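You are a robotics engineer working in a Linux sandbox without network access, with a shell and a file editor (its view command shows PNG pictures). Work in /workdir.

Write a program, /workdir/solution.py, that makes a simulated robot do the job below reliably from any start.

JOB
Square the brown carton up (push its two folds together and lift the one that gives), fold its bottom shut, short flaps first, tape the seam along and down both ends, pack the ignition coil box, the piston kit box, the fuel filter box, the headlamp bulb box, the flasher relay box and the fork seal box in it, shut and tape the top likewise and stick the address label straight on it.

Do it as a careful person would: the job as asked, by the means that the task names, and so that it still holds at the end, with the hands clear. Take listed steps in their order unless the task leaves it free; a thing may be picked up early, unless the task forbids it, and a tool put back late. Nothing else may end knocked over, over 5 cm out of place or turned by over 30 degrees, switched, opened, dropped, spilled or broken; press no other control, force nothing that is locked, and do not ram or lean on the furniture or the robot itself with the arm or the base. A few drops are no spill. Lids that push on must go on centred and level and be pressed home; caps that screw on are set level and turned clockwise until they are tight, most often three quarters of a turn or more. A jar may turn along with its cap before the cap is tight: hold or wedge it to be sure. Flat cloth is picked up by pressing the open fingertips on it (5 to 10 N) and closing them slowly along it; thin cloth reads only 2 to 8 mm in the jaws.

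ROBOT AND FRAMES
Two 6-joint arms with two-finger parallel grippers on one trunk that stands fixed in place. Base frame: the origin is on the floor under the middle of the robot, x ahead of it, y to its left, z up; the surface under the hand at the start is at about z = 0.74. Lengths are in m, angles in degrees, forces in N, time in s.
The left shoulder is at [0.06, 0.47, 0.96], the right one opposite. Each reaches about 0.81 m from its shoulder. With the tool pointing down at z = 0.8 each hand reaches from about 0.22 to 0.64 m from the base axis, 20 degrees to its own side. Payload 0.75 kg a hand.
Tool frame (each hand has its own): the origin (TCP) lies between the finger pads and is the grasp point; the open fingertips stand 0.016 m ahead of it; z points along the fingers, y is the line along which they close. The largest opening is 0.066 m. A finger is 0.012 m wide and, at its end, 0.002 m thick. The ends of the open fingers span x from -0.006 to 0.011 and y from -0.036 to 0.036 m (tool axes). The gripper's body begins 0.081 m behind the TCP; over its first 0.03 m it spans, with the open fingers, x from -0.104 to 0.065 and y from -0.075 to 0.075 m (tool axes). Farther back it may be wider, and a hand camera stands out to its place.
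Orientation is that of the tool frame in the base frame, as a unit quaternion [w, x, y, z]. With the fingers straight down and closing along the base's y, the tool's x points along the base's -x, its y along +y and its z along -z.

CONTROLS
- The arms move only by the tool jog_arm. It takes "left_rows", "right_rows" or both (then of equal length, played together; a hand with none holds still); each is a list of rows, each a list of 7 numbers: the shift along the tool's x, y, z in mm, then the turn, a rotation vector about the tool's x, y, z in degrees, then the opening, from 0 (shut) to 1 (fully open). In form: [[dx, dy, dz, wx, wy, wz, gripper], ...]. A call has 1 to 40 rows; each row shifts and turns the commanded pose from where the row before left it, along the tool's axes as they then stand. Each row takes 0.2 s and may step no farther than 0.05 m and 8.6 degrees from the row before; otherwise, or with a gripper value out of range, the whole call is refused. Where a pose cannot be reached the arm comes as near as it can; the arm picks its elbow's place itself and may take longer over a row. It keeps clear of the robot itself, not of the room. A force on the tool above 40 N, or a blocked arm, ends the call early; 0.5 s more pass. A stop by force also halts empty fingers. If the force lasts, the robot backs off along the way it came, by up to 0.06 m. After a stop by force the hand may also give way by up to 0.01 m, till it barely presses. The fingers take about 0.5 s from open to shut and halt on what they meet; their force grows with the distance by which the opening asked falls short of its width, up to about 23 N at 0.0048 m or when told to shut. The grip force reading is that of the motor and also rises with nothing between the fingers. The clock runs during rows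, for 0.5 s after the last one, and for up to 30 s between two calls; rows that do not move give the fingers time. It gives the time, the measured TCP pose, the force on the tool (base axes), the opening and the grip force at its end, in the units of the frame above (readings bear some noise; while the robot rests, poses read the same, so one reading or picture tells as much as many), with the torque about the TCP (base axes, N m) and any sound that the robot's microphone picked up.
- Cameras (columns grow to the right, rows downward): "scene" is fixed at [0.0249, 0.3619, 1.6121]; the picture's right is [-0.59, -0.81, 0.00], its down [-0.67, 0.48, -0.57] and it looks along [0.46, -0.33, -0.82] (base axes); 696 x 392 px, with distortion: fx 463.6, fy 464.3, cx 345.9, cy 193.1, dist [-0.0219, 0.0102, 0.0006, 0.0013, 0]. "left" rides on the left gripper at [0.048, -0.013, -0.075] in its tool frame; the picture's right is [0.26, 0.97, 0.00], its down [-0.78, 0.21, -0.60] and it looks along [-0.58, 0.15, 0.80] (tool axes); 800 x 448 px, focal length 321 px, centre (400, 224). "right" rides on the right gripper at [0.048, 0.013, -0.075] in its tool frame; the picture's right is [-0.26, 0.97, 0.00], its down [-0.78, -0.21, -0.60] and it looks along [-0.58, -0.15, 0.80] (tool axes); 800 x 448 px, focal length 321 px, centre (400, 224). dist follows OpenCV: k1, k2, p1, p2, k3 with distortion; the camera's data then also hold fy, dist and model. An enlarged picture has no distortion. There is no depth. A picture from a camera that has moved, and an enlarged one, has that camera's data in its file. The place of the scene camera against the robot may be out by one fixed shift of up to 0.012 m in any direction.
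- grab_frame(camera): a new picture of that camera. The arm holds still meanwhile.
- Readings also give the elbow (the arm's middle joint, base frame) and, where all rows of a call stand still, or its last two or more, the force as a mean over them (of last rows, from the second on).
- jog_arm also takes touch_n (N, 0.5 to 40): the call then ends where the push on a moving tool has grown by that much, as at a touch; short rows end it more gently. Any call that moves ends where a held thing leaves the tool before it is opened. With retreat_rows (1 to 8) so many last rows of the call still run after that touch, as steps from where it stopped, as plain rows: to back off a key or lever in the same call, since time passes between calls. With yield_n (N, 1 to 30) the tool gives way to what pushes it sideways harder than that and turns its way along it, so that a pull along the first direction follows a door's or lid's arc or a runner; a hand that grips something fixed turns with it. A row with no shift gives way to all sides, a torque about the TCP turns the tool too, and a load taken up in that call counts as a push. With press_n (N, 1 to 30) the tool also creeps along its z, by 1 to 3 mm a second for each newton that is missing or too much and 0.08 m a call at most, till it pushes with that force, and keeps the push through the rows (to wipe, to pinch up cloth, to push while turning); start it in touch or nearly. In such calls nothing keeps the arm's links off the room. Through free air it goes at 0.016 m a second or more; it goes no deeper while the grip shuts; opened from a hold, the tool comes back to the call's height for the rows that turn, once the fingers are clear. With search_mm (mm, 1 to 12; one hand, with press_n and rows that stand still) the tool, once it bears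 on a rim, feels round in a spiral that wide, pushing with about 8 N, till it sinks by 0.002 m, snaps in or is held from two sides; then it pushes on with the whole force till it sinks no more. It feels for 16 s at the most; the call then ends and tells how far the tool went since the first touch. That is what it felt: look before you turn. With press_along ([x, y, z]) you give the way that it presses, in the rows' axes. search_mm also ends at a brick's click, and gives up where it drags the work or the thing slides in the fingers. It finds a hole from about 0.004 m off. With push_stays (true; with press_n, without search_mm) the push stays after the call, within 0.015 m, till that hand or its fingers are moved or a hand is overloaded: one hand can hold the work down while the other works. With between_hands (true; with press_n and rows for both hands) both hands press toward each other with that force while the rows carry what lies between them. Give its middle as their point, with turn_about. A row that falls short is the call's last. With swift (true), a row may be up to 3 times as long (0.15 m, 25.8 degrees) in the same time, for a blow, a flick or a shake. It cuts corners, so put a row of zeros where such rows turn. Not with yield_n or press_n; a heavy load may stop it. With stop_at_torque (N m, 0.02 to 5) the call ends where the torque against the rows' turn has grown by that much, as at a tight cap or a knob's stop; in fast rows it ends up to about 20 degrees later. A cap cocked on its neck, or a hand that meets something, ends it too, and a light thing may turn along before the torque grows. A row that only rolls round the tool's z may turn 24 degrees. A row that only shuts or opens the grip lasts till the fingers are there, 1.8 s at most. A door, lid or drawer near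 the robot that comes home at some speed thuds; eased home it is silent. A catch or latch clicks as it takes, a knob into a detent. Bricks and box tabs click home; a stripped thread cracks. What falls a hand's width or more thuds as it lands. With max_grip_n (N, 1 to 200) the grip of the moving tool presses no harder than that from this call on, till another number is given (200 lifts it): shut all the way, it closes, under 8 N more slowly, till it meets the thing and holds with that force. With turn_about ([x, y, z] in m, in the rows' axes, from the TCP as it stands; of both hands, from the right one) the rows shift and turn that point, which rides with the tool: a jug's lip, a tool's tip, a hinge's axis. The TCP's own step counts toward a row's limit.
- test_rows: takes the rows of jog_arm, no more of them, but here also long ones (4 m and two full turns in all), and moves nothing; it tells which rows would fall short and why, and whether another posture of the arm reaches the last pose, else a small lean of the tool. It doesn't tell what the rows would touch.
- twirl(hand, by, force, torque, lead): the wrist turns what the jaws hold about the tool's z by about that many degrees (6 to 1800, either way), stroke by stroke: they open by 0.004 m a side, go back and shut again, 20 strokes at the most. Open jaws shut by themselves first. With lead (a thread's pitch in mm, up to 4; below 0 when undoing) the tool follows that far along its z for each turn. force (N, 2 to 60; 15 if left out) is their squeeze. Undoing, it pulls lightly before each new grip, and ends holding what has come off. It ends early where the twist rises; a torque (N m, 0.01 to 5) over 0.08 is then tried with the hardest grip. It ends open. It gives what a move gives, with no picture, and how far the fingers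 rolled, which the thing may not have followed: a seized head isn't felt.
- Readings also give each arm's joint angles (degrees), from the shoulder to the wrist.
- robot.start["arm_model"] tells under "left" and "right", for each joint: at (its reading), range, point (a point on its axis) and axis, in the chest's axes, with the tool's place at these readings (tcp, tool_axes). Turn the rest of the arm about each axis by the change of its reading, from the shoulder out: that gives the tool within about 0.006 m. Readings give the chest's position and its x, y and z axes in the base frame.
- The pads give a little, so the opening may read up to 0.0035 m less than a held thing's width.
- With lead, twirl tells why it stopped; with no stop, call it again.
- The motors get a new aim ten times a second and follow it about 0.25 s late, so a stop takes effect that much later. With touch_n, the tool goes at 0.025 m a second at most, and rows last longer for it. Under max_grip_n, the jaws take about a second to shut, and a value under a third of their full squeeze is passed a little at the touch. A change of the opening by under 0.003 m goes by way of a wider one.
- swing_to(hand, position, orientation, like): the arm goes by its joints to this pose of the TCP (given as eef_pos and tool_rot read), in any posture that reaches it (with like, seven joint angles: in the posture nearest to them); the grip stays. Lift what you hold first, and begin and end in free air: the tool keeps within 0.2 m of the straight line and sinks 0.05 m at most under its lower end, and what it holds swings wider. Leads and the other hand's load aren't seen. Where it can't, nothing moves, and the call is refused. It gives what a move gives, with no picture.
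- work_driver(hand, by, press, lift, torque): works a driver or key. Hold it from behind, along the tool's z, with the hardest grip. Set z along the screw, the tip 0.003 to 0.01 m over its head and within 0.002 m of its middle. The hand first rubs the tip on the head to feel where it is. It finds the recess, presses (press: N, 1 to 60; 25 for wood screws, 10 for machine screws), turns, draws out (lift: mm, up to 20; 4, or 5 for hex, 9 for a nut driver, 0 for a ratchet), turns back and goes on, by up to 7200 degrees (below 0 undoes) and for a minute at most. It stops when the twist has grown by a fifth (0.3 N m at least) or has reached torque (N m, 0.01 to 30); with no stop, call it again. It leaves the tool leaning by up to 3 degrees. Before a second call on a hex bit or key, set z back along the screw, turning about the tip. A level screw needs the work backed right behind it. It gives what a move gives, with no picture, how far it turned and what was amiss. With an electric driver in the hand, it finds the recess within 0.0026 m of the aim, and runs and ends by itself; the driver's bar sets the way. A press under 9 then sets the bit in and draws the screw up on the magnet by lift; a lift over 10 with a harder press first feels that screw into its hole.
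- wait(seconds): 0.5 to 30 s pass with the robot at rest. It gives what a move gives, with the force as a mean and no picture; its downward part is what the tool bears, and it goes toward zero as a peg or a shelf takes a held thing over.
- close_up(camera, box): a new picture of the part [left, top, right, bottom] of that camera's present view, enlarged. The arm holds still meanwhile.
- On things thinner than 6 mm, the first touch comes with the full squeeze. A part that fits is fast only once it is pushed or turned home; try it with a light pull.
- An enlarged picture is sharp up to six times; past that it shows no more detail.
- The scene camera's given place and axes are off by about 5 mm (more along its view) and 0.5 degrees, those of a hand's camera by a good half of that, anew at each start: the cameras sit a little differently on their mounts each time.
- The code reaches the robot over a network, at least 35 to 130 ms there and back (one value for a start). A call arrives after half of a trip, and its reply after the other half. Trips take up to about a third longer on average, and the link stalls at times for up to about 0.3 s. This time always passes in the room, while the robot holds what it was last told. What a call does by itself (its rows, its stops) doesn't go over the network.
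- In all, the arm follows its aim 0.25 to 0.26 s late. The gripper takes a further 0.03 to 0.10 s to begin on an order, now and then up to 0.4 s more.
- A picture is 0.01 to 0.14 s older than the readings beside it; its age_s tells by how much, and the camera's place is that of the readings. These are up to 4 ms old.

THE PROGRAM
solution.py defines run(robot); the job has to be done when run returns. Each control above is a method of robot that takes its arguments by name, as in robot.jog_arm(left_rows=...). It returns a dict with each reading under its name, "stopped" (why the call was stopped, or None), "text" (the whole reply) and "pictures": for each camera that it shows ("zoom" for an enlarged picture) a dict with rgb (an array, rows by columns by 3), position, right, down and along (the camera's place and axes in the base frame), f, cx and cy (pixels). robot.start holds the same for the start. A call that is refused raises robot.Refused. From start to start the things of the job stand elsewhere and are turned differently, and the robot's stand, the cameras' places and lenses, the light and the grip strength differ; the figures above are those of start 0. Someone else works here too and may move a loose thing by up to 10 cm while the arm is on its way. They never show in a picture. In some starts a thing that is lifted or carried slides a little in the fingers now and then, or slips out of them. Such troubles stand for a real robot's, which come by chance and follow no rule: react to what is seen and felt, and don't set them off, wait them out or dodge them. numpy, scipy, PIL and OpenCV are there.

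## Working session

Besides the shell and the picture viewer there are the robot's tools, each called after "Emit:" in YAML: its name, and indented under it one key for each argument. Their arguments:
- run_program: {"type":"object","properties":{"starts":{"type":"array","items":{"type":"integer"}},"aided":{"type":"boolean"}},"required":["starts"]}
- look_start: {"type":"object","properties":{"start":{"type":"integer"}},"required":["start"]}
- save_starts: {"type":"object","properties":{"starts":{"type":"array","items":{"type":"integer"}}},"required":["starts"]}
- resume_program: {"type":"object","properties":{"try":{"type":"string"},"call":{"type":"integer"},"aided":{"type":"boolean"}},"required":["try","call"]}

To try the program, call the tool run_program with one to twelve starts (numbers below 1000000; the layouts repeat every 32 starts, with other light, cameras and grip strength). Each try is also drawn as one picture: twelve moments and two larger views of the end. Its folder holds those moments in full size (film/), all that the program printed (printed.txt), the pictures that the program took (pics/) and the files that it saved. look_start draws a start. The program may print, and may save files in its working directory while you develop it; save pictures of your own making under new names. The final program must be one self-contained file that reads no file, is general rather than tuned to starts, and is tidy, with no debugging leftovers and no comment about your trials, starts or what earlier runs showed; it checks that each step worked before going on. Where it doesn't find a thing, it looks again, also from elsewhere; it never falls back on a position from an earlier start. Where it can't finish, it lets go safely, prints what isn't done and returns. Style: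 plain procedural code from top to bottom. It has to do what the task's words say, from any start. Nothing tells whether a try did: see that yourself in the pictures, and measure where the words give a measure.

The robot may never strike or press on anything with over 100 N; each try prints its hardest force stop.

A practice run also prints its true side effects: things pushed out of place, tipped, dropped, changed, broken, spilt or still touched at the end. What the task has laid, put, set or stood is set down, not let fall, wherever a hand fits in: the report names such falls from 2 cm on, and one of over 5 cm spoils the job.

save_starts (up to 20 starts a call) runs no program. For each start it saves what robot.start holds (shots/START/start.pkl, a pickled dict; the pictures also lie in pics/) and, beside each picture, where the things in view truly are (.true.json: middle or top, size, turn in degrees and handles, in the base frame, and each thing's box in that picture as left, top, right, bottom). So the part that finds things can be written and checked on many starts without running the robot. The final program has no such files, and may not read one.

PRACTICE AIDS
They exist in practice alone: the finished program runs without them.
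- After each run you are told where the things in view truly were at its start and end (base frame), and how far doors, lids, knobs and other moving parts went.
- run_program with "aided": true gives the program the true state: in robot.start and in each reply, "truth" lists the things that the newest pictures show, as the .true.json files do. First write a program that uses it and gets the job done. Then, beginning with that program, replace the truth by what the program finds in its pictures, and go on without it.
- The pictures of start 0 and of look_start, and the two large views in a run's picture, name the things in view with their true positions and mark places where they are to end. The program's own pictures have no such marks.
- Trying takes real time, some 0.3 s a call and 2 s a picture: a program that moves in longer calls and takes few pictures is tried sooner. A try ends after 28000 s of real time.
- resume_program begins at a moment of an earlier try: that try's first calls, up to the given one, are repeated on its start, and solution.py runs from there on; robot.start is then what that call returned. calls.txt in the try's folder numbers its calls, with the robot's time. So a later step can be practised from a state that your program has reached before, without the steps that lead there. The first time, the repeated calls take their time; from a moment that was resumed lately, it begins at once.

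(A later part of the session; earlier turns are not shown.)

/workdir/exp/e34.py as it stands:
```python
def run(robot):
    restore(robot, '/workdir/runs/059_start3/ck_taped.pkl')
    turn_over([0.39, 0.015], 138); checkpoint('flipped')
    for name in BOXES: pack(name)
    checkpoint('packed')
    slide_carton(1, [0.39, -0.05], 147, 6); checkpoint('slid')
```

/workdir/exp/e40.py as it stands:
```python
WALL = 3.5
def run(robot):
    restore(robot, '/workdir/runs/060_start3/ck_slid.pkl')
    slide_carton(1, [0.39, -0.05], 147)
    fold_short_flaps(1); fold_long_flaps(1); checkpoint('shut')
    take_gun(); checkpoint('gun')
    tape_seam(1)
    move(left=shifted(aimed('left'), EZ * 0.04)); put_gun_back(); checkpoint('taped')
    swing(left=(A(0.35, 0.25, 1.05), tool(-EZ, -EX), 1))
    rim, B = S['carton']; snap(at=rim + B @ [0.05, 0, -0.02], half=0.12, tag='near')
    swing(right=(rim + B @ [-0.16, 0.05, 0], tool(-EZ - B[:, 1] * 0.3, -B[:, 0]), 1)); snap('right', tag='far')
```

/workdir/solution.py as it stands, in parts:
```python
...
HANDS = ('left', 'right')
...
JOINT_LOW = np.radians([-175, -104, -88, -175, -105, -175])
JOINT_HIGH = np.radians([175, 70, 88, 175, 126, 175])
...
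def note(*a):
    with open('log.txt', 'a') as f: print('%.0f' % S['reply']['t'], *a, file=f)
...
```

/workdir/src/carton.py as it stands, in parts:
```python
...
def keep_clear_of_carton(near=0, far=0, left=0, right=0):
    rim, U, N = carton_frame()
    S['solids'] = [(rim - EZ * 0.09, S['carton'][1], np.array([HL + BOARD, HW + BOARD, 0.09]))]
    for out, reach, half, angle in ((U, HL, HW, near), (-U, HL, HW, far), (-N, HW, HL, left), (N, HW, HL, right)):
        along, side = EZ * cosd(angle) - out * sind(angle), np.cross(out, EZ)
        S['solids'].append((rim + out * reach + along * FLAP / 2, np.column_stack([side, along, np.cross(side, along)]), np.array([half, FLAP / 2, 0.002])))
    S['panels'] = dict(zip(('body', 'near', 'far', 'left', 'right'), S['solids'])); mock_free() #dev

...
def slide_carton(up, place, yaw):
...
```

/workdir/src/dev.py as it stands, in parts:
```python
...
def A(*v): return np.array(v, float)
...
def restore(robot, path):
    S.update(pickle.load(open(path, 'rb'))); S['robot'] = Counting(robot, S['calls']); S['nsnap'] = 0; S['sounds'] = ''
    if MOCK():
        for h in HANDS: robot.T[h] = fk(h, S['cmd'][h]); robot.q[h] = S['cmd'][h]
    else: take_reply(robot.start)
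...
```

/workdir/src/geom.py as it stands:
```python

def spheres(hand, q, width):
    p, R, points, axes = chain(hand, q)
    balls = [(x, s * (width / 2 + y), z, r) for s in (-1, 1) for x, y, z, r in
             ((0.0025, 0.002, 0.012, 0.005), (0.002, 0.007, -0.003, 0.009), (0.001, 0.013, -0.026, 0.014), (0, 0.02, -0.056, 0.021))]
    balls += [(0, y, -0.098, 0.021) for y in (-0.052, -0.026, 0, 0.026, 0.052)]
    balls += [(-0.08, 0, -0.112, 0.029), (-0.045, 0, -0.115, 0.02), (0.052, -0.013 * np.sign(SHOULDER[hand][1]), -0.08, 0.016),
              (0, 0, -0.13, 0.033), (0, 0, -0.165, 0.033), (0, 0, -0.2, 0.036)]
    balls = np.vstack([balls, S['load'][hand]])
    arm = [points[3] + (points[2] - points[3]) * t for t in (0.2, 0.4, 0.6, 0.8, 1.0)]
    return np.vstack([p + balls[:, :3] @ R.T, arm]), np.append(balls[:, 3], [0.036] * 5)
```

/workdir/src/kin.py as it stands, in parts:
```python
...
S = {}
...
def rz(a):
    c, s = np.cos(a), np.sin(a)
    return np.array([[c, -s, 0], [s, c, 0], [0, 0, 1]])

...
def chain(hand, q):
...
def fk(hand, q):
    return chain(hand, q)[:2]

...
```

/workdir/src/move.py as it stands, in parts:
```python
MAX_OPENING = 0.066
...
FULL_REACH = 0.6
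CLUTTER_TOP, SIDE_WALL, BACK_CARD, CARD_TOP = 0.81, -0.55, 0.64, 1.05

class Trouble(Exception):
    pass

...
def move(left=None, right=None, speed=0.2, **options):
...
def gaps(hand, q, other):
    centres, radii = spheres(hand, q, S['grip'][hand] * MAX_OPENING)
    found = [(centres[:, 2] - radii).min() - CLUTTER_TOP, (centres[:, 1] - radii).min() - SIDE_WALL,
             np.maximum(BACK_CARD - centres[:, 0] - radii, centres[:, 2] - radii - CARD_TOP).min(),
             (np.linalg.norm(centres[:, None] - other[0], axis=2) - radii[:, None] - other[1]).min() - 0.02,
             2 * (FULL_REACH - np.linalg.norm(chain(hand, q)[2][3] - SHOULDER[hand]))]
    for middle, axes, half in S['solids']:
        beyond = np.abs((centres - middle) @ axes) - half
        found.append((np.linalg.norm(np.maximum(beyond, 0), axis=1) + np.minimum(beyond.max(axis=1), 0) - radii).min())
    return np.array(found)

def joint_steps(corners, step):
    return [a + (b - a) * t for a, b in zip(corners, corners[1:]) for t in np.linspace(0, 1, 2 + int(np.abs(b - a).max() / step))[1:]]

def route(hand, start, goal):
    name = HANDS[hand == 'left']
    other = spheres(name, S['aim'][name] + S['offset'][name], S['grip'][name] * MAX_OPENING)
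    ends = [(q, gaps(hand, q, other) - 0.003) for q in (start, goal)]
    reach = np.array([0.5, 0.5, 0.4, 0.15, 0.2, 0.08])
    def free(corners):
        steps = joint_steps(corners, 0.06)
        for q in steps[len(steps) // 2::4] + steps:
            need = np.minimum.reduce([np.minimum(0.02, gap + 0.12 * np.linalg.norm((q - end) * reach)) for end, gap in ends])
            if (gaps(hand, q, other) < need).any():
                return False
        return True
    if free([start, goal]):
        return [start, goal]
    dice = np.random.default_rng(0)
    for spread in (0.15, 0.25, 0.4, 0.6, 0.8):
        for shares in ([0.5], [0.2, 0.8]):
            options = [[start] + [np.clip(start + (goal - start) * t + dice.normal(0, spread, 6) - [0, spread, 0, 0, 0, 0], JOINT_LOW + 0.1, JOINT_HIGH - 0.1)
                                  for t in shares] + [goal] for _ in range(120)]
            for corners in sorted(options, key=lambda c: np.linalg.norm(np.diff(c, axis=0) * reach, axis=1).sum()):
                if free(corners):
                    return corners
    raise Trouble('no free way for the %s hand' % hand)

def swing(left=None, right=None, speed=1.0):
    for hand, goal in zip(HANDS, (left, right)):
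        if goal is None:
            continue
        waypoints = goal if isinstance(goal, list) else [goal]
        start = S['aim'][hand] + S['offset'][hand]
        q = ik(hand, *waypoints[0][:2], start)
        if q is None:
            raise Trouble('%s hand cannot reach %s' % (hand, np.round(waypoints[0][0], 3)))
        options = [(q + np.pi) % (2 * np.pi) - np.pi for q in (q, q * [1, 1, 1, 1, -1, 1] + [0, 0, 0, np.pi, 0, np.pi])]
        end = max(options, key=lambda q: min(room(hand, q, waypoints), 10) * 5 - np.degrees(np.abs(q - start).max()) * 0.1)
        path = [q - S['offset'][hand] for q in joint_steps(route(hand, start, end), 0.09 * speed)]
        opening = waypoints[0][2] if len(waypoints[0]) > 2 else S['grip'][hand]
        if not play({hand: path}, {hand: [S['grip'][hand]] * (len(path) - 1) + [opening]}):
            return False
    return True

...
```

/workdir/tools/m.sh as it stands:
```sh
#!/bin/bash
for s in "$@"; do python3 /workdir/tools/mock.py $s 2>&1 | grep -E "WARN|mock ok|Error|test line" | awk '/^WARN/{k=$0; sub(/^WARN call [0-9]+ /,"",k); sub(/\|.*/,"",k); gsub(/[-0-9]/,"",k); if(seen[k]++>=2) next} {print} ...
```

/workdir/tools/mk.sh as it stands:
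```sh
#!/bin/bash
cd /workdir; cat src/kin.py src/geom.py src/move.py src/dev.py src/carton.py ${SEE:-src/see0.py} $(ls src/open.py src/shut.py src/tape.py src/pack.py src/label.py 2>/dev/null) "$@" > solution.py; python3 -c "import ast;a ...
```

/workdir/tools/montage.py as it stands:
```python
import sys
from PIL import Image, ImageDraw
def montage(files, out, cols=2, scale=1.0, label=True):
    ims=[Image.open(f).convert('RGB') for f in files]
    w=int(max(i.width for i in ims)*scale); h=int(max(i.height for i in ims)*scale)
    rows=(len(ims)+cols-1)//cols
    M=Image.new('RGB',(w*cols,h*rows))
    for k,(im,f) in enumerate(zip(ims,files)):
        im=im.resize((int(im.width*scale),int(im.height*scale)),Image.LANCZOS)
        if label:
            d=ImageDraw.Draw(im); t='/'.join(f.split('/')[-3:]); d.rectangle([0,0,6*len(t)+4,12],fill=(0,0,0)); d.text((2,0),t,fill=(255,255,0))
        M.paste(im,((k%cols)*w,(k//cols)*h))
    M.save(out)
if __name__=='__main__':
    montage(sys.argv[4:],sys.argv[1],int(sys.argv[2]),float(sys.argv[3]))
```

Emit:
resume_program:
  try: "060_start3"
  call: 284
  aided: true

```text
start 3: the program crashed; ended at 500 s after 7 calls; force stops 0; side effects: none; picture: runs/066_start3/film.png
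truly, at the start (base frame, m): brown carton middle [0.426, 0.034, 0.742], turned -91.0 degrees; ignition coil box middle [0.537, 0.35, 0.764], turned -94.0 degrees; brown carton inside top [0.382, 0.035, 0.818], turned -91.0 degrees; piston kit box middle [0.353, 0.382, 0.765], turned -92.0 degrees; fuel filter box middle [0.444, 0.37, 0.762], turned -99.0 degrees; headlamp bulb box middle [0.433, 0.26, 0.763], turned -93.0 degrees; flasher relay box middle [0.526, 0.241, 0.763], turned -100.0 degrees; fork seal box middle [0.342, 0.276, 0.756], turned -98.0 degrees; address label middle [0.415, -0.481, 0.815], turned -84.0 degrees; brown carton back bottom flap middle [0.334, -0.113, 0.751], turned to 0.0 degrees (shut 90.0, open 0.0); brown carton right bottom flap middle [0.337, -0.149, 0.744], turned to -0.0 degrees (shut 90.0, open 0.0); brown carton front bottom flap middle [0.338, 0.036, 0.742], turned to 0.0 degrees (shut 90.0, open 0.0); brown carton left bottom flap middle [0.342, 0.071, 0.748], turned to 0.0 degrees (shut 90.0, open 0.0); brown carton back wall middle [0.423, -0.116, 0.751], turned to 178.0 degrees (shut 90.0, open 0.0); order tray middle [0.438, 0.315, 0.746], turned -96.0 degrees; new pad pin middle [0.537, 0.508, 0.766], turned 35.0 degrees
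truly, at the end (base frame, m): brown carton middle [0.442, 0.035, 0.792], turned -36.0 degrees; address label middle [0.415, -0.481, 0.815], turned -84.0 degrees; brown carton right top flap middle [0.49, -0.095, 0.877], turned to -0.0 degrees (shut 90.0, open 0.0); brown carton right wall middle [0.49, -0.095, 0.792], turned to 87.4 degrees (shut 90.0, open 0.0); brown carton right bottom flap middle [0.458, -0.074, 0.745], turned to 89.8 degrees (shut 90.0, open 0.0); brown carton back top flap middle [0.356, -0.094, 0.881], turned to -1.3 degrees (shut 90.0, open 0.0); brown carton back wall middle [0.357, -0.093, 0.792], turned to 92.6 degrees (shut 90.0, open 0.0); brown carton front top flap middle [0.442, 0.034, 0.881], turned to 0.8 degrees (shut 90.0, open 0.0); red tape gun middle [0.419, -0.329, 0.769], turned -1.0 degrees; brown carton left bottom flap middle [0.341, 0.015, 0.745], turned to 89.8 degrees (shut 90.0, open 0.0); brown carton left top flap middle [0.309, 0.036, 0.877], turned to 0.0 degrees (shut 90.0, open 0.0); brown carton left wall middle [0.309, 0.036, 0.792], turned to 87.4 degrees (shut 90.0, open 0.0); carton leaflet middle [0.774, 0.015, 0.873], turned -85.0 degrees; label feeder middle [0.441, -0.478, 0.777], turned -84.0 degrees
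truly, parts that move: brown carton back bottom flap turns from 90 (shut) to 0 (open) degrees: 0 at the start, 0 to 0 on the way, 0 at the end; brown carton right bottom flap turns from 90 (shut) to 0 (open) degrees: -0 at the start, -0 to 89.8 on the way, 89.8 at the end; brown carton front bottom flap turns from 90 (shut) to 0 (open) degrees: 0 at the start, 0 to 0 on the way, 0 at the end; brown carton left bottom flap turns from 90 (shut) to 0 (open) degrees: 0 at the start, 0 to 89.8 on the way, 89.8 at the end; brown carton back wall turns from 90 (shut) to 0 (open) degrees: 178 at the start, 92.6 to 178 on the way, 92.6 at the end; brown carton right top flap turns from 90 (shut) to 0 (open) degrees: -0 at the start, -0 to -0 on the way, -0 at the end; brown carton left top flap turns from 90 (shut) to 0 (open) degrees: 0 at the start, 0 to 0 on the way, 0 at the end; brown carton right wall turns from 90 (shut) to 0 (open) degrees: 87.4 at the start, 87.4 to 87.4 on the way, 87.4 at the end
Traceback (most recent call last):
  File "solution.py", line 809, in run
    slide_carton(1, [0.39, -0.05], 147)
    ~~~~~~~~~~~~^^^^^^^^^^^^^^^^^^^^^^^
  File "solution.py", line 486, in slide_carton
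    carry_between_hands([(stages[:1], 0.02), (stages[1:], 0.05)], 9)
    ~~~~~~~~~~~~~~~~~~~^^^^^^^^^^^^^^^^^^^^^^^^^^^^^^^^^^^^^^^^^^^^^
  File "solution.py", line 467, in carry_between_hands
    swing(**{hand: [on_long_wall(hand, *stages[0], 0.025, 0.05)] + [on_long_wall(hand, *stage) for stage in stages]})
    ~~~~~^^^^^^^^^^^^^^^^^^^^^^^^^^^^^^^^^^^^^^^^^^^^^^^^^^^^^^^^^^^^^^^^^^^^^^^^^^^^^^^^^^^^^^^^^^^^^^^^^^^^^^^^^^^^
  File "solution.py", line 306, in swing
    if not play({hand: path}, {hand: [S['grip'][hand]] * (len(path) - 1) + [opening]}):
           ~~~~^^^^^^^^^^^^^^^^^^^^^^^^^^^^^^^^^^^^^^^^^^^^^^^^^^^^^^^^^^^^^^^^^^^^^^^
  File "solution.py", line 227, in play
    return play(rest, {h: [g[k]] * 5 + list(np.repeat(g[k + 1:], 2)) for h, g in grips.items()}, push, again=False, **options)
  File "solution.py", line 223, in play
    raise Trouble(S['stop'])
<run_path>.Trouble: left hand out of reach, approached as far as the arm can: row 1 (row 1: the arm would meet the robot's body; short by 0.015 m and 2.0 degrees)
```

```bash
cd /workdir; cd runs/066_start3; grep -v ' fold \| left [0-9]\| right [0-9]' log.txt | cut -c1-150 | cut -d' ' -f2-; python3 ../../tools/montage.py ../../view/a.png 3 0.55 *_gun.jpg *aside.jpg *wall.jpg *near.jpg *far.jpg
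```

```text
slide off by [10. 21.  0.] -3.0
stopped left hand out of reach, approached as far as the arm can: row 14 (row 14: the arm would meet the robot's body; short by 0.024 m and 4.0 de
resync refused left
stopped left hand out of reach, approached as far as the arm can: row 1 (row 1: the arm would meet the robot's body; short by 0.015 m and 2.0 degr
resync refused leftTraceback (most recent call last):
  File "/workdir/runs/066_start3/../../tools/montage.py", line 15, in <module>
    montage(sys.argv[4:],sys.argv[1],int(sys.argv[2]),float(sys.argv[3]))
    ~~~~~~~^^^^^^^^^^^^^^^^^^^^^^^^^^^^^^^^^^^^^^^^^^^^^^^^^^^^^^^^^^^^^^
  File "/workdir/runs/066_start3/../../tools/montage.py", line 4, in montage
    ims=[Image.open(f).convert('RGB') for f in files]
         ~~~~~~~~~~^^^
    fp = builtins.open(filename, "rb")
FileNotFoundError: [Errno 2] No such file or directory: '*_gun.jpg'
```

View /workdir/view/a.png

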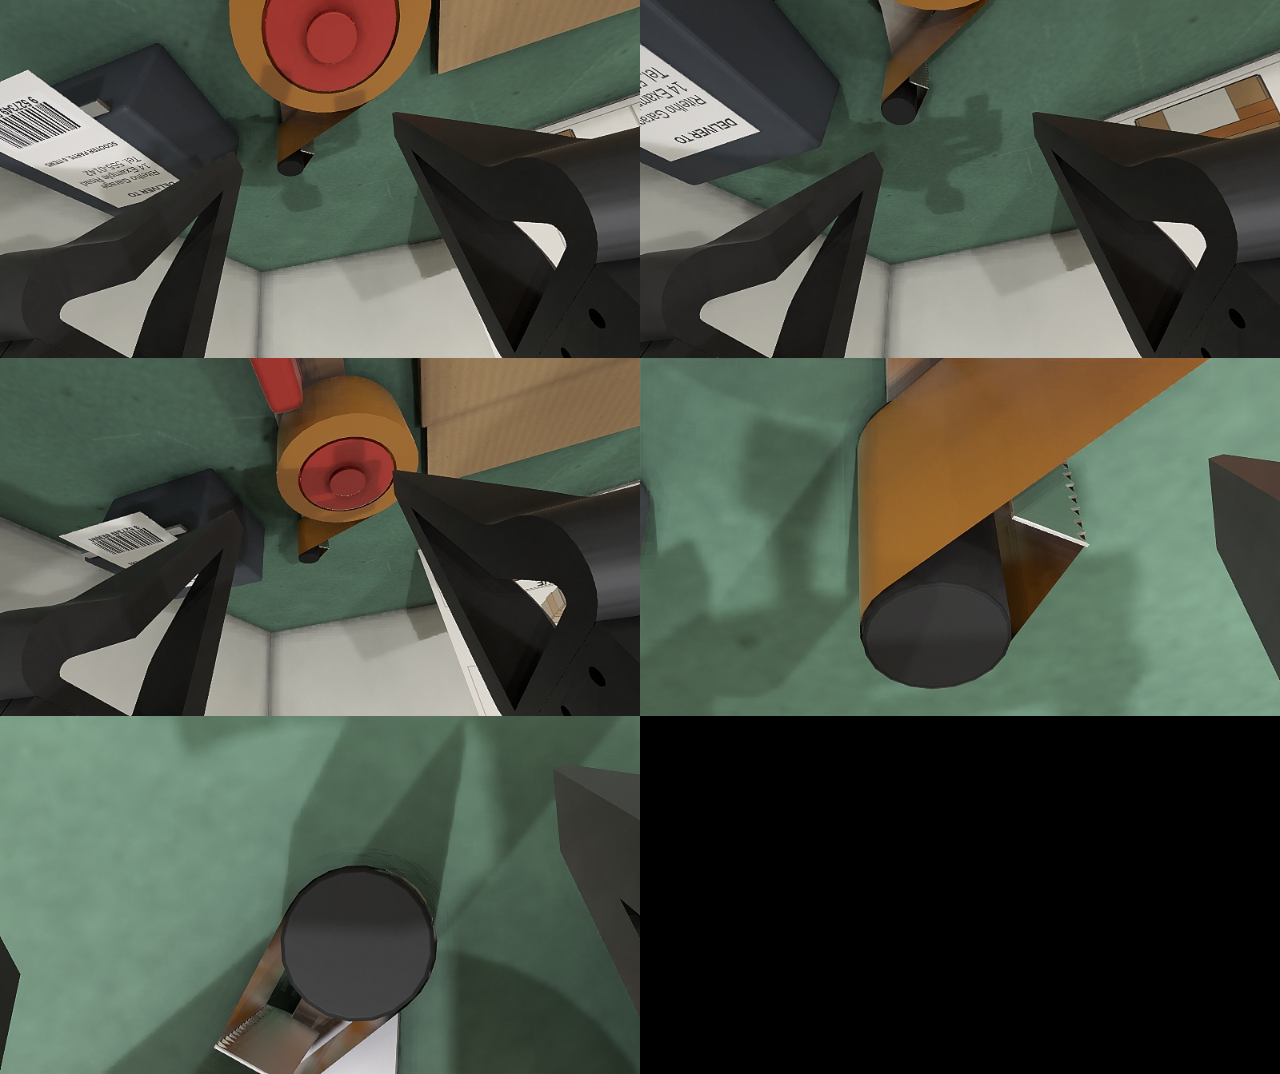

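```bash
cd /workdir; cat tools/mock.py | cut -c1-200 | head -70; cat runs/066_start3/calls.txt | tail -8; cat > /tmp/t.py <<'E'
def run(robot):
    restore(robot, '/workdir/runs/060_start3/ck_slid.pkl')
    S['carton']=(A(0.40,-0.029,0.8445),rz(np.radians(144))); keep_clear_of_carton()
    global play
    def play(paths,*a,**k):
        import sys
        for h,P in paths.items():
            for i,q in enumerate(P): print('test line',i,h,np.degrees(q).round(),fk(h,q)[0].round(3),chain(h,q)[2][3].round(3),gaps(h,q,spheres('right',S['aim']['right'],0.066)).round(3)[:5],file=sys.stderr)
        raise SystemExit
    slide_carton(1, [0.39, -0.05], 147)
E
tools/mk.sh /tmp/t.py; tools/m.sh 3 | sed -n '8,30p'
```

```text
"""Kinematics-only stand-in for the robot: catches crashes and unreachable poses in experiment scripts."""
import sys, os, runpy, json, pickle, io, contextlib
sys.path.insert(0,'/workdir/src')
from kin import *
exec(open('/workdir/src/geom.py').read())
S['load']={h:np.zeros((0,4)) for h in HANDS}
class Mock:
    class Refused(Exception): pass
    def __init__(s, start=0):
        s.start=pickle.load(open(f'/workdir/shots/{start}/start.pkl','rb'))
        s.truth=json.load(open(f'/workdir/shots/{start}/pics/000_scene.true.json'))['things']+[dict(name='red tape gun',centre=[0.425,-0.278,0.769],yaw=3.0,tilt=0,handles=[[0.333,-0.301,0.769]])]
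        s.start['truth']=s.truth; s.t=0; s.n=0; s.g={h:1 for h in HANDS}
        s.T={h:(np.array(s.start[h+'_eef_pos']),quat_mat(s.start[h+'_tool_rot'])) for h in HANDS}; s.q={h:read_joints(h,s.start) for h in HANDS}
    def rep(s):
        r=dict(stopped=None,text='',t=s.t,truth=s.truth,pictures={})
        for h in HANDS:
            q=ik(h,*s.T[h],s.q[h]); s.q[h]=s.q[h] if q is None else q
            r[h+'_eef_pos']=list(s.T[h][0]); r[h+'_tool_rot']=Rot.from_matrix(s.T[h][1]).as_quat()[[3,0,1,2]].tolist()
            r[h+'_joint angles']=np.insert(np.degrees(s.q[h]*JOINT_SIGN[h])+[0,0,90,0,0,0],2,0).tolist()
            r[h+'_force']=[0,0,0]; r[h+'_wrist_torque']=[0,0,0]; r[h+'_grip_width']=max(0.02,s.g[h]*0.066); r[h+'_grasp_force']=0
        return r
    def jog_arm(s,left_rows=None,right_rows=None,**k):
        s.n+=1; worst={}
        for i in range(len(left_rows or right_rows)):
          for h,rows in zip(HANDS,(left_rows,right_rows)):
            if rows:
                r=rows[i]
                assert np.linalg.norm(r[:3])<=50 and np.linalg.norm(r[3:6])<=8.6 and 0<=r[6]<=1 and len(rows)<=40
                p,R=s.T[h]; s.T[h]=(p+R@np.array(r[:3])/1000,R@rotvec(np.radians(r[3:6]))); s.g[h]=r[6]
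                q=ik(h,*s.T[h],s.q[h]); 
                if q is None: worst[h+' reach']=-1; continue
                worst[h+' jump']=min(worst.get(h+' jump',99),35-np.degrees(np.abs(q-s.q[h]).max())); s.q[h]=q
          B={h:spheres(h,s.q[h],s.g[h]*0.066) for h in HANDS}
          v={'hands':1e3*(np.linalg.norm(B['left'][0][:,None]-B['right'][0][None],axis=2)-B['left'][1][:,None]-B['right'][1][None]).min()-8,
             'elbow':1e3*(chain('right',s.q['right'])[2][2][1]+0.53)}
          for h in HANDS:
              c,r=B[h]; body=np.ones(len(r),bool); body[[0,1,4,5]]=False
              v[h+' table']=1e3*(c[body,2]-r[body]-0.742).min(); v[h+' body']=1e3*(np.hypot(np.maximum(c[:,0]-0.2,0),np.maximum(c[:,2]-0.81,0))-r-0.008).min(); v[h+' stretch']=1e3*(0.596-np.linalg.nor
          for name,(c0,R0,half) in getattr(s,'obst',{}).items():
              for h in HANDS:
                  c,r=B[h]; body=np.ones(len(r),bool); body[[0,1,4,5]]=False
                  v[h+' '+name]=1e3*(np.linalg.norm(np.maximum(np.abs((c[body]-c0)@R0)-half,0),axis=1)-r[body]).min()
          for k_,x in v.items(): worst[k_]=min(worst.get(k_,1e9),x)
        bad={k_:round(float(x)) for k_,x in worst.items() if x<0}
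        if bad:
            import traceback
            fr=[f for f in traceback.extract_stack() if 'solution' in f.filename and f.name not in ('send','play','move','swing','grip','settle','call','roll','press_long_flap')]
            print('WARN call',s.n,bad,'|',fr[-1].name,fr[-1].line[:70],file=sys.stderr)
        s.t+=0.6+0.2*len(left_rows or right_rows); return s.rep()
    def swing_to(s,hand,position,orientation,like=None):
        s.T[hand]=(np.array(position),quat_mat(orientation))
        if like: s.q[hand]=read_joints(hand,{hand+'_joint angles':like})
        return s.rep()
    def wait(s,seconds): s.t+=seconds; return s.rep()
    def grab_frame(s,camera): return dict(pictures={camera:pickle.load(open('/workdir/shots/0/start.pkl','rb'))['pictures'][camera]},truth=s.truth)
    def close_up(s,camera,box): return dict(pictures={'zoom':s.grab_frame(camera)['pictures'][camera]},truth=s.truth)
if __name__=='__main__':
    os.makedirs('/tmp/mock',exist_ok=True); os.chdir('/tmp/mock')
    m=Mock(int(sys.argv[1]) if len(sys.argv)>1 else 0); buf=io.StringIO()
    try:
        with contextlib.redirect_stdout(buf): runpy.run_path('/workdir/solution.py')['run'](m)
        print('mock ok, t=%.0f'%m.t)
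    except Exception:
        import traceback; e=sys.exc_info(); print('Error',repr(e[1])[:200],[(f.name,f.line[:70]) for f in traceback.extract_tb(e[2]) if 'solution' in f.filename and f.name not in ('send','play','move'
282 490.8 s jog_arm
283 492.0 s jog_arm
284 493.5 s jog_arm
285 493.6 s grab_frame
286 497.6 s jog_arm
287 498.4 s swing_to
288 499.2 s jog_arm
289 500.0 s swing_to
test line 7 left [-113.    8.   -2.   68.  -12.  -72.] [-0.213 -0.062  1.209] [-0.099  0.103  1.215] [0.335 0.454 0.585 0.478 0.251]
test line 8 left [-118.    7.   -5.   69.  -17.  -70.] [-0.266 -0.018  1.259] [-0.126  0.124  1.243] [0.375 0.493 0.588 0.541 0.232]
test line 9 left [-113.    8.   -5.   70.  -21.  -71.] [-0.233 -0.046  1.246] [-0.098  0.101  1.232] [0.363 0.467 0.584 0.5   0.23 ]
test line 10 left [-108.   10.   -5.   71.  -24.  -72.] [-0.198 -0.07   1.234] [-0.068  0.082  1.222] [0.351 0.443 0.578 0.459 0.229]
test line 11 left [-103.   11.   -6.   72.  -27.  -73.] [-0.16  -0.091  1.221] [-0.035  0.065  1.211] [0.339 0.422 0.571 0.417 0.228]
test line 12 left [-98.  13.  -6.  73. -30. -74.] [-0.12  -0.109  1.207] [-0.     0.051  1.2  ] [0.327 0.405 0.562 0.375 0.226]
test line 13 left [-93.  15.  -6.  74. -33. -75.] [-0.078 -0.124  1.193] [0.036 0.04  1.189] [0.314 0.392 0.551 0.332 0.225]
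test line 14 left [-88.  16.  -6.  75. -37. -76.] [-0.035 -0.134  1.179] [0.074 0.033 1.177] [0.301 0.382 0.53  0.292 0.224]
test line 15 left [-83.  18.  -6.  76. -40. -77.] [ 0.009 -0.141  1.165] [0.113 0.03  1.166] [0.289 0.376 0.491 0.255 0.222]
test line 16 left [-78.  20.  -7.  77. -43. -78.] [ 0.054 -0.143  1.151] [0.153 0.03  1.154] [0.276 0.374 0.451 0.223 0.221]
test line 17 left [-73.  21.  -7.  78. -46. -79.] [ 0.099 -0.142  1.136] [0.193 0.035 1.142] [0.263 0.377 0.411 0.197 0.22 ]
test line 18 left [-68.  23.  -7.  79. -49. -80.] [ 0.144 -0.136  1.122] [0.232 0.043 1.13 ] [0.25  0.383 0.372 0.175 0.219]
test line 19 left [-63.  25.  -7.  80. -53. -80.] [ 0.189 -0.126  1.108] [0.271 0.055 1.117] [0.237 0.394 0.333 0.161 0.217]
test line 20 left [-58.  26.  -7.  81. -56. -81.] [ 0.232 -0.113  1.093] [0.309 0.071 1.105] [0.224 0.409 0.295 0.155 0.216]
test line 21 left [-53.  28.  -8.  82. -59. -82.] [ 0.274 -0.095  1.079] [0.346 0.091 1.092] [0.211 0.428 0.258 0.127 0.215]
test line 22 left [-48.  30.  -8.  83. -62. -83.] [ 0.314 -0.073  1.065] [0.381 0.115 1.08 ] [0.199 0.45  0.223 0.109 0.213]
test line 23 left [-43.  31.  -8.  84. -65. -84.] [ 0.352 -0.048  1.052] [0.413 0.142 1.067] [0.187 0.477 0.189 0.096 0.212]
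test line 24 left [-38.  33.  -8.  85. -69. -85.] [ 0.388 -0.019  1.039] [0.443 0.172 1.054] [0.175 0.506 0.157 0.094 0.211]
test line 25 left [-33.  35.  -8.  86. -72. -86.] [0.42  0.012 1.026] [0.47  0.205 1.041] [0.163 0.539 0.127 0.11  0.21 ]
test line 26 left [-28.  36.  -9.  87. -75. -87.] [0.45  0.047 1.013] [0.494 0.241 1.028] [0.151 0.574 0.101 0.139 0.208]
test line 27 left [-23.  38.  -9.  88. -78. -88.] [0.476 0.083 1.001] [0.515 0.279 1.014] [0.14  0.612 0.078 0.161 0.207]
test line 28 left [-18.  40.  -9.  89. -81. -89.] [0.498 0.122 0.989] [0.532 0.319 1.001] [0.129 0.652 0.056 0.189 0.206]
test line 29 left [-13.  41.  -9.  90. -85. -90.] [0.517 0.163 0.978] [0.545 0.36  0.988] [0.119 0.693 0.037 0.225 0.205]
```

```bash
cd /workdir; python3 - <<'E'
s=open('src/move.py').read()
old=s[s.index("def route("):s.index("def swing(")]
new='''def route(hand, start, goal):
    """Joint-space corners of a way that keeps clear of the known things: two random trees, then shortcuts."""
    name = HANDS[hand == 'left']
    other = spheres(name, S['aim'][name] + S['offset'][name], S['grip'][name] * MAX_OPENING)
    ends = [(q, gaps(hand, q, other) - 0.003) for q in (start, goal)]
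    reach = np.array([0.5, 0.5, 0.4, 0.15, 0.2, 0.08])

    def free(a, b):
        steps = joint_steps([a, b], 0.06)
        for q in steps[::-4] + steps:
            need = np.minimum.reduce([np.minimum(0.02, gap + 0.12 * np.linalg.norm((q - end) * reach)) for end, gap in ends])
            if (gaps(hand, q, other) < need).any():
                return False
        return True

    def grow(tree, target, most):
        way = min(tree, key=lambda way: np.linalg.norm((way[-1] - target) * reach))
        q = way[-1] + (target - way[-1]) * min(1, most / (np.linalg.norm((way[-1] - target) * reach) + 1e-9))
        if free(way[-1], q):
            tree.append(way + [q])
            return tree[-1]

    dice, trees, corners = np.random.default_rng(0), ([[start]], [[goal]]), [start, goal] if free(start, goal) else None
    for k in range(3000):
        if corners:
            break
        sample = start + (goal - start) * dice.random() + dice.normal([0, -0.3, 0, 0, 0, 0], [0.25, 0.4, 0.4, 0.5, 0.5, 0.6]) * min(2, 0.7 + k / 500)
        out = grow(trees[k % 2], np.clip(sample, JOINT_LOW + 0.05, JOINT_HIGH - 0.05), 0.08)
        back = out and grow(trees[1 - k % 2], out[-1], 9)
        corners = back and (out + back[-2::-1])[::1 - 2 * (k % 2)]
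    if not corners:
        raise Trouble('no free way for the %s hand' % hand)
    for _ in range(25 * (len(corners) > 2)):
        if len(corners) > 2:
            i, j = sorted(dice.choice(len(corners) - 1, 2, replace=False))
            a, b = (corners[k] + (corners[k + 1] - corners[k]) * dice.random() for k in (i, j))
            corners = corners[:i + 1] + [a, b] + corners[j + 1:] if free(a, b) else corners
    return corners

'''
s=s.replace(old,new)
s=s.replace("""(centres[:, 1] - radii).min() - SIDE_WALL,
""","""(centres[:, 1] - radii).min() - SIDE_WALL, (centres[:, 0] - radii).min() - TRUNK,
             np.maximum(centres[:, 0] - radii - BASE_FRONT, centres[:, 2] - radii - BASE_TOP).min(),
""")
s=s.replace("class Trouble","TRUNK, BASE_FRONT, BASE_TOP = 0.04, 0.21, 0.83\n\nclass Trouble").replace("0.64, 1.05\n\nTRUNK","0.64, 1.05\nTRUNK")
old=s[s.index("def joint_steps("):s.index("def route(")]
new='''def joint_steps(corners, step):
    way = np.append(0, np.cumsum(np.abs(np.diff(corners, axis=0)).max(axis=1) + 1e-9))
    at = np.linspace(0, way[-1], 2 + int(way[-1] / step))[1:]
    return list(np.column_stack([np.interp(at, way, joint) for joint in np.transpose(corners)]))

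'''
s=s.replace(old,new)
s=s.replace("        path = [q - S['offset'][hand] for q in joint_steps(route(hand, start, end), 0.09 * speed)]\n","        t0 = time.process_time() #dev\n        path = [q - S['offset'][hand] for q in joint_steps(route(hand, start, end), 0.09 * speed)]\n        if time.process_time() - t0 > 1.5 or len(path) > 45: note('SLOW route', hand, len(path), round(time.process_time() - t0, 1)) #dev\n")
open('src/move.py','w').write(s)
E
rm -f /tmp/mock/log.txt; tools/mk.sh exp/e40.py; time tools/m.sh 3 | grep -v 'q5\|test line\|fold_'; grep SLOW /tmp/mock/log.txt; rm /tmp/mock/log.txt; tools/mk.sh exp/e34.py; sed -i 's/147, 6)/147)/' solution.py exp/e34.py;  tools/m.sh 3 | grep -v 'q5\|test line\|fold_\|left body'; grep SLOW /tmp/mock/log.txt; tools/mk.sh exp/e40.py
```

```text
WARN call 68 {'left jump': -2} | tape_seam move(left=[shifted(across, EZ * 0.02), shifted(aside, EZ * 0.02), shif
mock ok, t=216
90 SLOW route right 46 0.0
185 SLOW route right 52 0.1
mock ok, t=194
8 SLOW route right 55 0.1
100 SLOW route left 55 0.2
real	0m2.360s
user	0m2.446s
sys	0m0.093s
```

Emit:
resume_program:
  try: "060_start3"
  call: 284
  aided: true

```text
start 3: the program crashed; ended at 555 s after 42 calls; force stops 2, the hardest at 47 N; side effects: none; picture: runs/067_start3/film.png
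truly, at the start (base frame, m): brown carton middle [0.426, 0.034, 0.742], turned -91.0 degrees; ignition coil box middle [0.537, 0.35, 0.764], turned -94.0 degrees; brown carton inside top [0.382, 0.035, 0.818], turned -91.0 degrees; piston kit box middle [0.353, 0.382, 0.765], turned -92.0 degrees; fuel filter box middle [0.444, 0.37, 0.762], turned -99.0 degrees; headlamp bulb box middle [0.433, 0.26, 0.763], turned -93.0 degrees; flasher relay box middle [0.526, 0.241, 0.763], turned -100.0 degrees; fork seal box middle [0.342, 0.276, 0.756], turned -98.0 degrees; address label middle [0.415, -0.481, 0.815], turned -84.0 degrees; brown carton back bottom flap middle [0.334, -0.113, 0.751], turned to 0.0 degrees (shut 90.0, open 0.0); brown carton right bottom flap middle [0.337, -0.149, 0.744], turned to -0.0 degrees (shut 90.0, open 0.0); brown carton front bottom flap middle [0.338, 0.036, 0.742], turned to 0.0 degrees (shut 90.0, open 0.0); brown carton left bottom flap middle [0.342, 0.071, 0.748], turned to 0.0 degrees (shut 90.0, open 0.0); brown carton back wall middle [0.423, -0.116, 0.751], turned to 178.0 degrees (shut 90.0, open 0.0); order tray middle [0.438, 0.315, 0.746], turned -96.0 degrees; new pad pin middle [0.537, 0.508, 0.766], turned 35.0 degrees
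truly, at the end (base frame, m): brown carton middle [0.411, 0.015, 0.792], turned -34.0 degrees; piston kit box middle [0.447, -0.05, 0.768], turned -124.0 degrees; fuel filter box middle [0.404, -0.12, 0.765], turned -122.0 degrees; fork seal box middle [0.355, -0.069, 0.795], turned -125.0 degrees; address label middle [0.415, -0.481, 0.815], turned -84.0 degrees; brown carton right top flap middle [0.464, -0.112, 0.877], turned to -0.0 degrees (shut 90.0, open 0.0); brown carton right wall middle [0.464, -0.113, 0.792], turned to 87.4 degrees (shut 90.0, open 0.0); brown carton left top flap middle [0.271, 0.017, 0.876], turned to -12.6 degrees (shut 90.0, open 0.0); brown carton left wall middle [0.278, 0.012, 0.792], turned to 87.4 degrees (shut 90.0, open 0.0); brown carton back top flap middle [0.33, -0.116, 0.881], turned to -1.1 degrees (shut 90.0, open 0.0); brown carton right bottom flap middle [0.431, -0.093, 0.745], turned to 89.7 degrees (shut 90.0, open 0.0); brown carton back wall middle [0.331, -0.116, 0.792], turned to 92.6 degrees (shut 90.0, open 0.0); brown carton front top flap middle [0.411, 0.015, 0.881], turned to 0.8 degrees (shut 90.0, open 0.0); brown carton left bottom flap middle [0.31, -0.008, 0.745], turned to 89.7 degrees (shut 90.0, open 0.0); brown carton front bottom flap middle [0.39, -0.016, 0.742], turned to 90.0 degrees (shut 90.0, open 0.0); red tape gun middle [0.419, -0.329, 0.769], turned -1.0 degrees
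truly, parts that move: brown carton back bottom flap turns from 90 (shut) to 0 (open) degrees: 0 at the start, 0 to 0 on the way, 0 at the end; brown carton right bottom flap turns from 90 (shut) to 0 (open) degrees: -0 at the start, -0 to 89.8 on the way, 89.7 at the end; brown carton front bottom flap turns from 90 (shut) to 0 (open) degrees: 0 at the start, 0 to 90.1 on the way, 90 at the end; brown carton left bottom flap turns from 90 (shut) to 0 (open) degrees: 0 at the start, 0 to 89.8 on the way, 89.7 at the end; brown carton back wall turns from 90 (shut) to 0 (open) degrees: 178 at the start, 92.6 to 178 on the way, 92.6 at the end; brown carton right top flap turns from 90 (shut) to 0 (open) degrees: -0 at the start, -0 to -0 on the way, -0 at the end; brown carton left top flap turns from 90 (shut) to 0 (open) degrees: 0 at the start, -37.8 to 0 on the way, -12.6 at the end; brown carton right wall turns from 90 (shut) to 0 (open) degrees: 87.4 at the start, 87.4 to 87.4 on the way, 87.4 at the end
Traceback (most recent call last):
  File "solution.py", line 831, in run
    fold_short_flaps(1); fold_long_flaps(1); checkpoint('shut')
    ~~~~~~~~~~~~~~~~^^^
  File "solution.py", line 627, in fold_short_flaps
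    move(**{hand: [pad(angle - 12, shift), pad(angle, shift)], other: brace(other)}, speed=0.05,
    ~~~~^^^^^^^^^^^^^^^^^^^^^^^^^^^^^^^^^^^^^^^^^^^^^^^^^^^^^^^^^^^^^^^^^^^^^^^^^^^^^^^^^^^^^^^^
  File "solution.py", line 245, in move
    return play({h: joint_path(h, poses[h]) for h in goals}, grips, **options)
  File "solution.py", line 228, in play
    return play(rest, {h: [g[k]] * 5 + list(np.repeat(g[k + 1:], 2)) for h, g in grips.items()}, push, again=False, **options)
  File "solution.py", line 224, in play
    raise Trouble(S['stop'])
<run_path>.Trouble: stopped in row 5 (left hand): the force on the tool passed its limit at 46 N (the readings are from after the stop); the commanded pose is now the measured one
```

```bash
cd /workdir; rm -f view/a.png; cd runs/067_start3; grep -v ' fold \| left [0-9]\| right [0-9]' log.txt | cut -c1-150 | cut -d' ' -f2-; python3 ../../tools/montage.py ../../view/a.png 3 0.55 $(ls *_gun.jpg *aside.jpg *wall.jpg *near.jpg *far.jpg)
```

```text
slide off by [10. 21.  0.] -3.0
carry l e[-3 0 -4] F[-5 -7 0] w66 r e[0 2 2] F[6 8 -4] w66 ([0.441, 0.033, 0.792], -36.0, 90) bt-1 lb89 rb89 rw87
carry l e[-3 2 -4] F[-5 -8 -1] w66 r e[0 3 2] F[5 7 -2] w66 ([0.429, 0.016, 0.792], -33.0, 90) bt-1 fb90 lb89 rb89 rw87
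slide off by [-9. -6.  0.] 0.0
carry l e[0 -2 0] F[-5 -7 -1] w66 r e[0 1 2] F[3 4 -1] w66 ([0.419, 0.009, 0.792], -33.0, 90) bt-1 fb90 lb89 rb89 rw87
carry l e[-2 -1 -1] F[-5 -7 -1] w66 r e[-1 2 2] F[6 7 -6] w66 ([0.426, 0.016, 0.792], -33.0, 90) bt-1 fb90 lb89 rb89 rw87
slide off by [-9. -6.  0.] 1.0
carry l e[-1 -3 -1] F[-6 -6 0] w66 r e[0 0 2] F[10 14 -8] w65 ([0.417, 0.009, 0.792], -32.0, 90) bt-1 fb90 lb89 rb89 rw87
carry l e[-3 -1 -1] F[-6 -5 0] w66 r e[-1 1 2] F[7 9 -4] w65 ([0.424, 0.016, 0.792], -33.0, 90) bt-1 fb90 lb89 rb89 rw87
stopped stopped in row 3 (left hand): the force on the tool passed its limit at 47 N (the readings are from after the stop); the commanded pose is
stopped stopped in row 5 (left hand): the force on the tool passed its limit at 46 N (the readings are from after the stop); the commanded pose isls: cannot access '*_gun.jpg': No such file or directory
ls: cannot access '*aside.jpg': No such file or directory
ls: cannot access '*wall.jpg': No such file or directory
ls: cannot access '*near.jpg': No such file or directory
ls: cannot access '*far.jpg': No such file or directory
Traceback (most recent call last):
  File "/workdir/runs/067_start3/../../tools/montage.py", line 15, in <module>
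    montage(sys.argv[4:],sys.argv[1],int(sys.argv[2]),float(sys.argv[3]))
    ~~~~~~~^^^^^^^^^^^^^^^^^^^^^^^^^^^^^^^^^^^^^^^^^^^^^^^^^^^^^^^^^^^^^^
  File "/workdir/runs/067_start3/../../tools/montage.py", line 5, in montage
    w=int(max(i.width for i in ims)*scale); h=int(max(i.height for i in ims)*scale)
          ~~~^^^^^^^^^^^^^^^^^^^^^^
ValueError: max() iterable argument is empty
```

```bash
cd /workdir; cd runs/067_start3; tail -n 9 log.txt | cut -c1-170; tail -12 calls.txt | tr '\n' ';'; ls film | tr '\n' ' '; python3 ../../tools/montage.py ../../view/a.png 2 0.7 $(ls s*.jpg | tail -1) $(ls film/* | tail -3)
```

```text
526 carry l e[-1 -3 -1] F[-6 -6 0] w66 r e[0 0 2] F[10 14 -8] w65 ([0.417, 0.009, 0.792], -32.0, 90) bt-1 fb90 lb89 rb89 rw87
527 carry l e[-3 -1 -1] F[-6 -5 0] w66 r e[-1 1 2] F[7 9 -4] w65 ([0.424, 0.016, 0.792], -33.0, 90) bt-1 fb90 lb89 rb89 rw87
545 fold 0 l e[6 0 1] F[1 -3 -1] w0 r e[-3 2 -3] F[-3 -1 2] w65 ([0.412, 0.015, 0.792], -34.0, 90) lt-16 rw87 rb89 bt-1 lb89 fb90
546 fold 25 l e[8 2 0] F[0 1 1] w0 r e[-4 3 -2] F[-2 0 0] w65 ([0.411, 0.015, 0.792], -34.0, 90) lt-16 rw87 rb89 bt-1 lb89 fb90
547 fold 50 l e[7 2 -3] F[1 -1 0] w0 r e[-4 4 -2] F[-2 0 1] w65 ([0.411, 0.015, 0.792], -34.0, 90) rw87 lt-16 bt-1 rb89 lb89 fb90
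548 fold 75 l e[2 2 -5] F[1 -1 0] w0 r e[-5 3 -1] F[-1 -1 0] w65 ([0.411, 0.015, 0.792], -34.0, 90) rw87 lt-16 bt-1 rb89 lb89 fb90
549 fold 100 l e[3 1 8] F[2 -6 -15] w0 r e[-3 1 -1] F[-1 -1 -1] w65 ([0.411, 0.015, 0.792], -34.0, 90) rw87 lt-13 bt-1 rb89 lb89 fb90
550 stopped stopped in row 3 (left hand): the force on the tool passed its limit at 47 N (the readings are from after the stop); the commanded pose is now the mea
554 stopped stopped in row 5 (left hand): the force on the tool passed its limit at 46 N (the readings are from after the stop); the commanded pose is now the mea
315 543.8 s jog_arm;316 544.8 s jog_arm;317 545.7 s jog_arm;318 546.8 s jog_arm;319 548.0 s jog_arm;320 549.1 s jog_arm;321 550.5 s jog_arm;322 551.2 s swing_to;323 552.0 s swing_to;324 553.8 s jog_arm;325 554.6 s swing_to;326 555.3 s swing_to;00_492s.png 01_494s.png 02_511s.png 03_512s.png 04_514s.png 05_519s.png 06_520s.png 07_522s.png 08_526s.png 09_527s.png 10_529s.png 11_555s.png 
```

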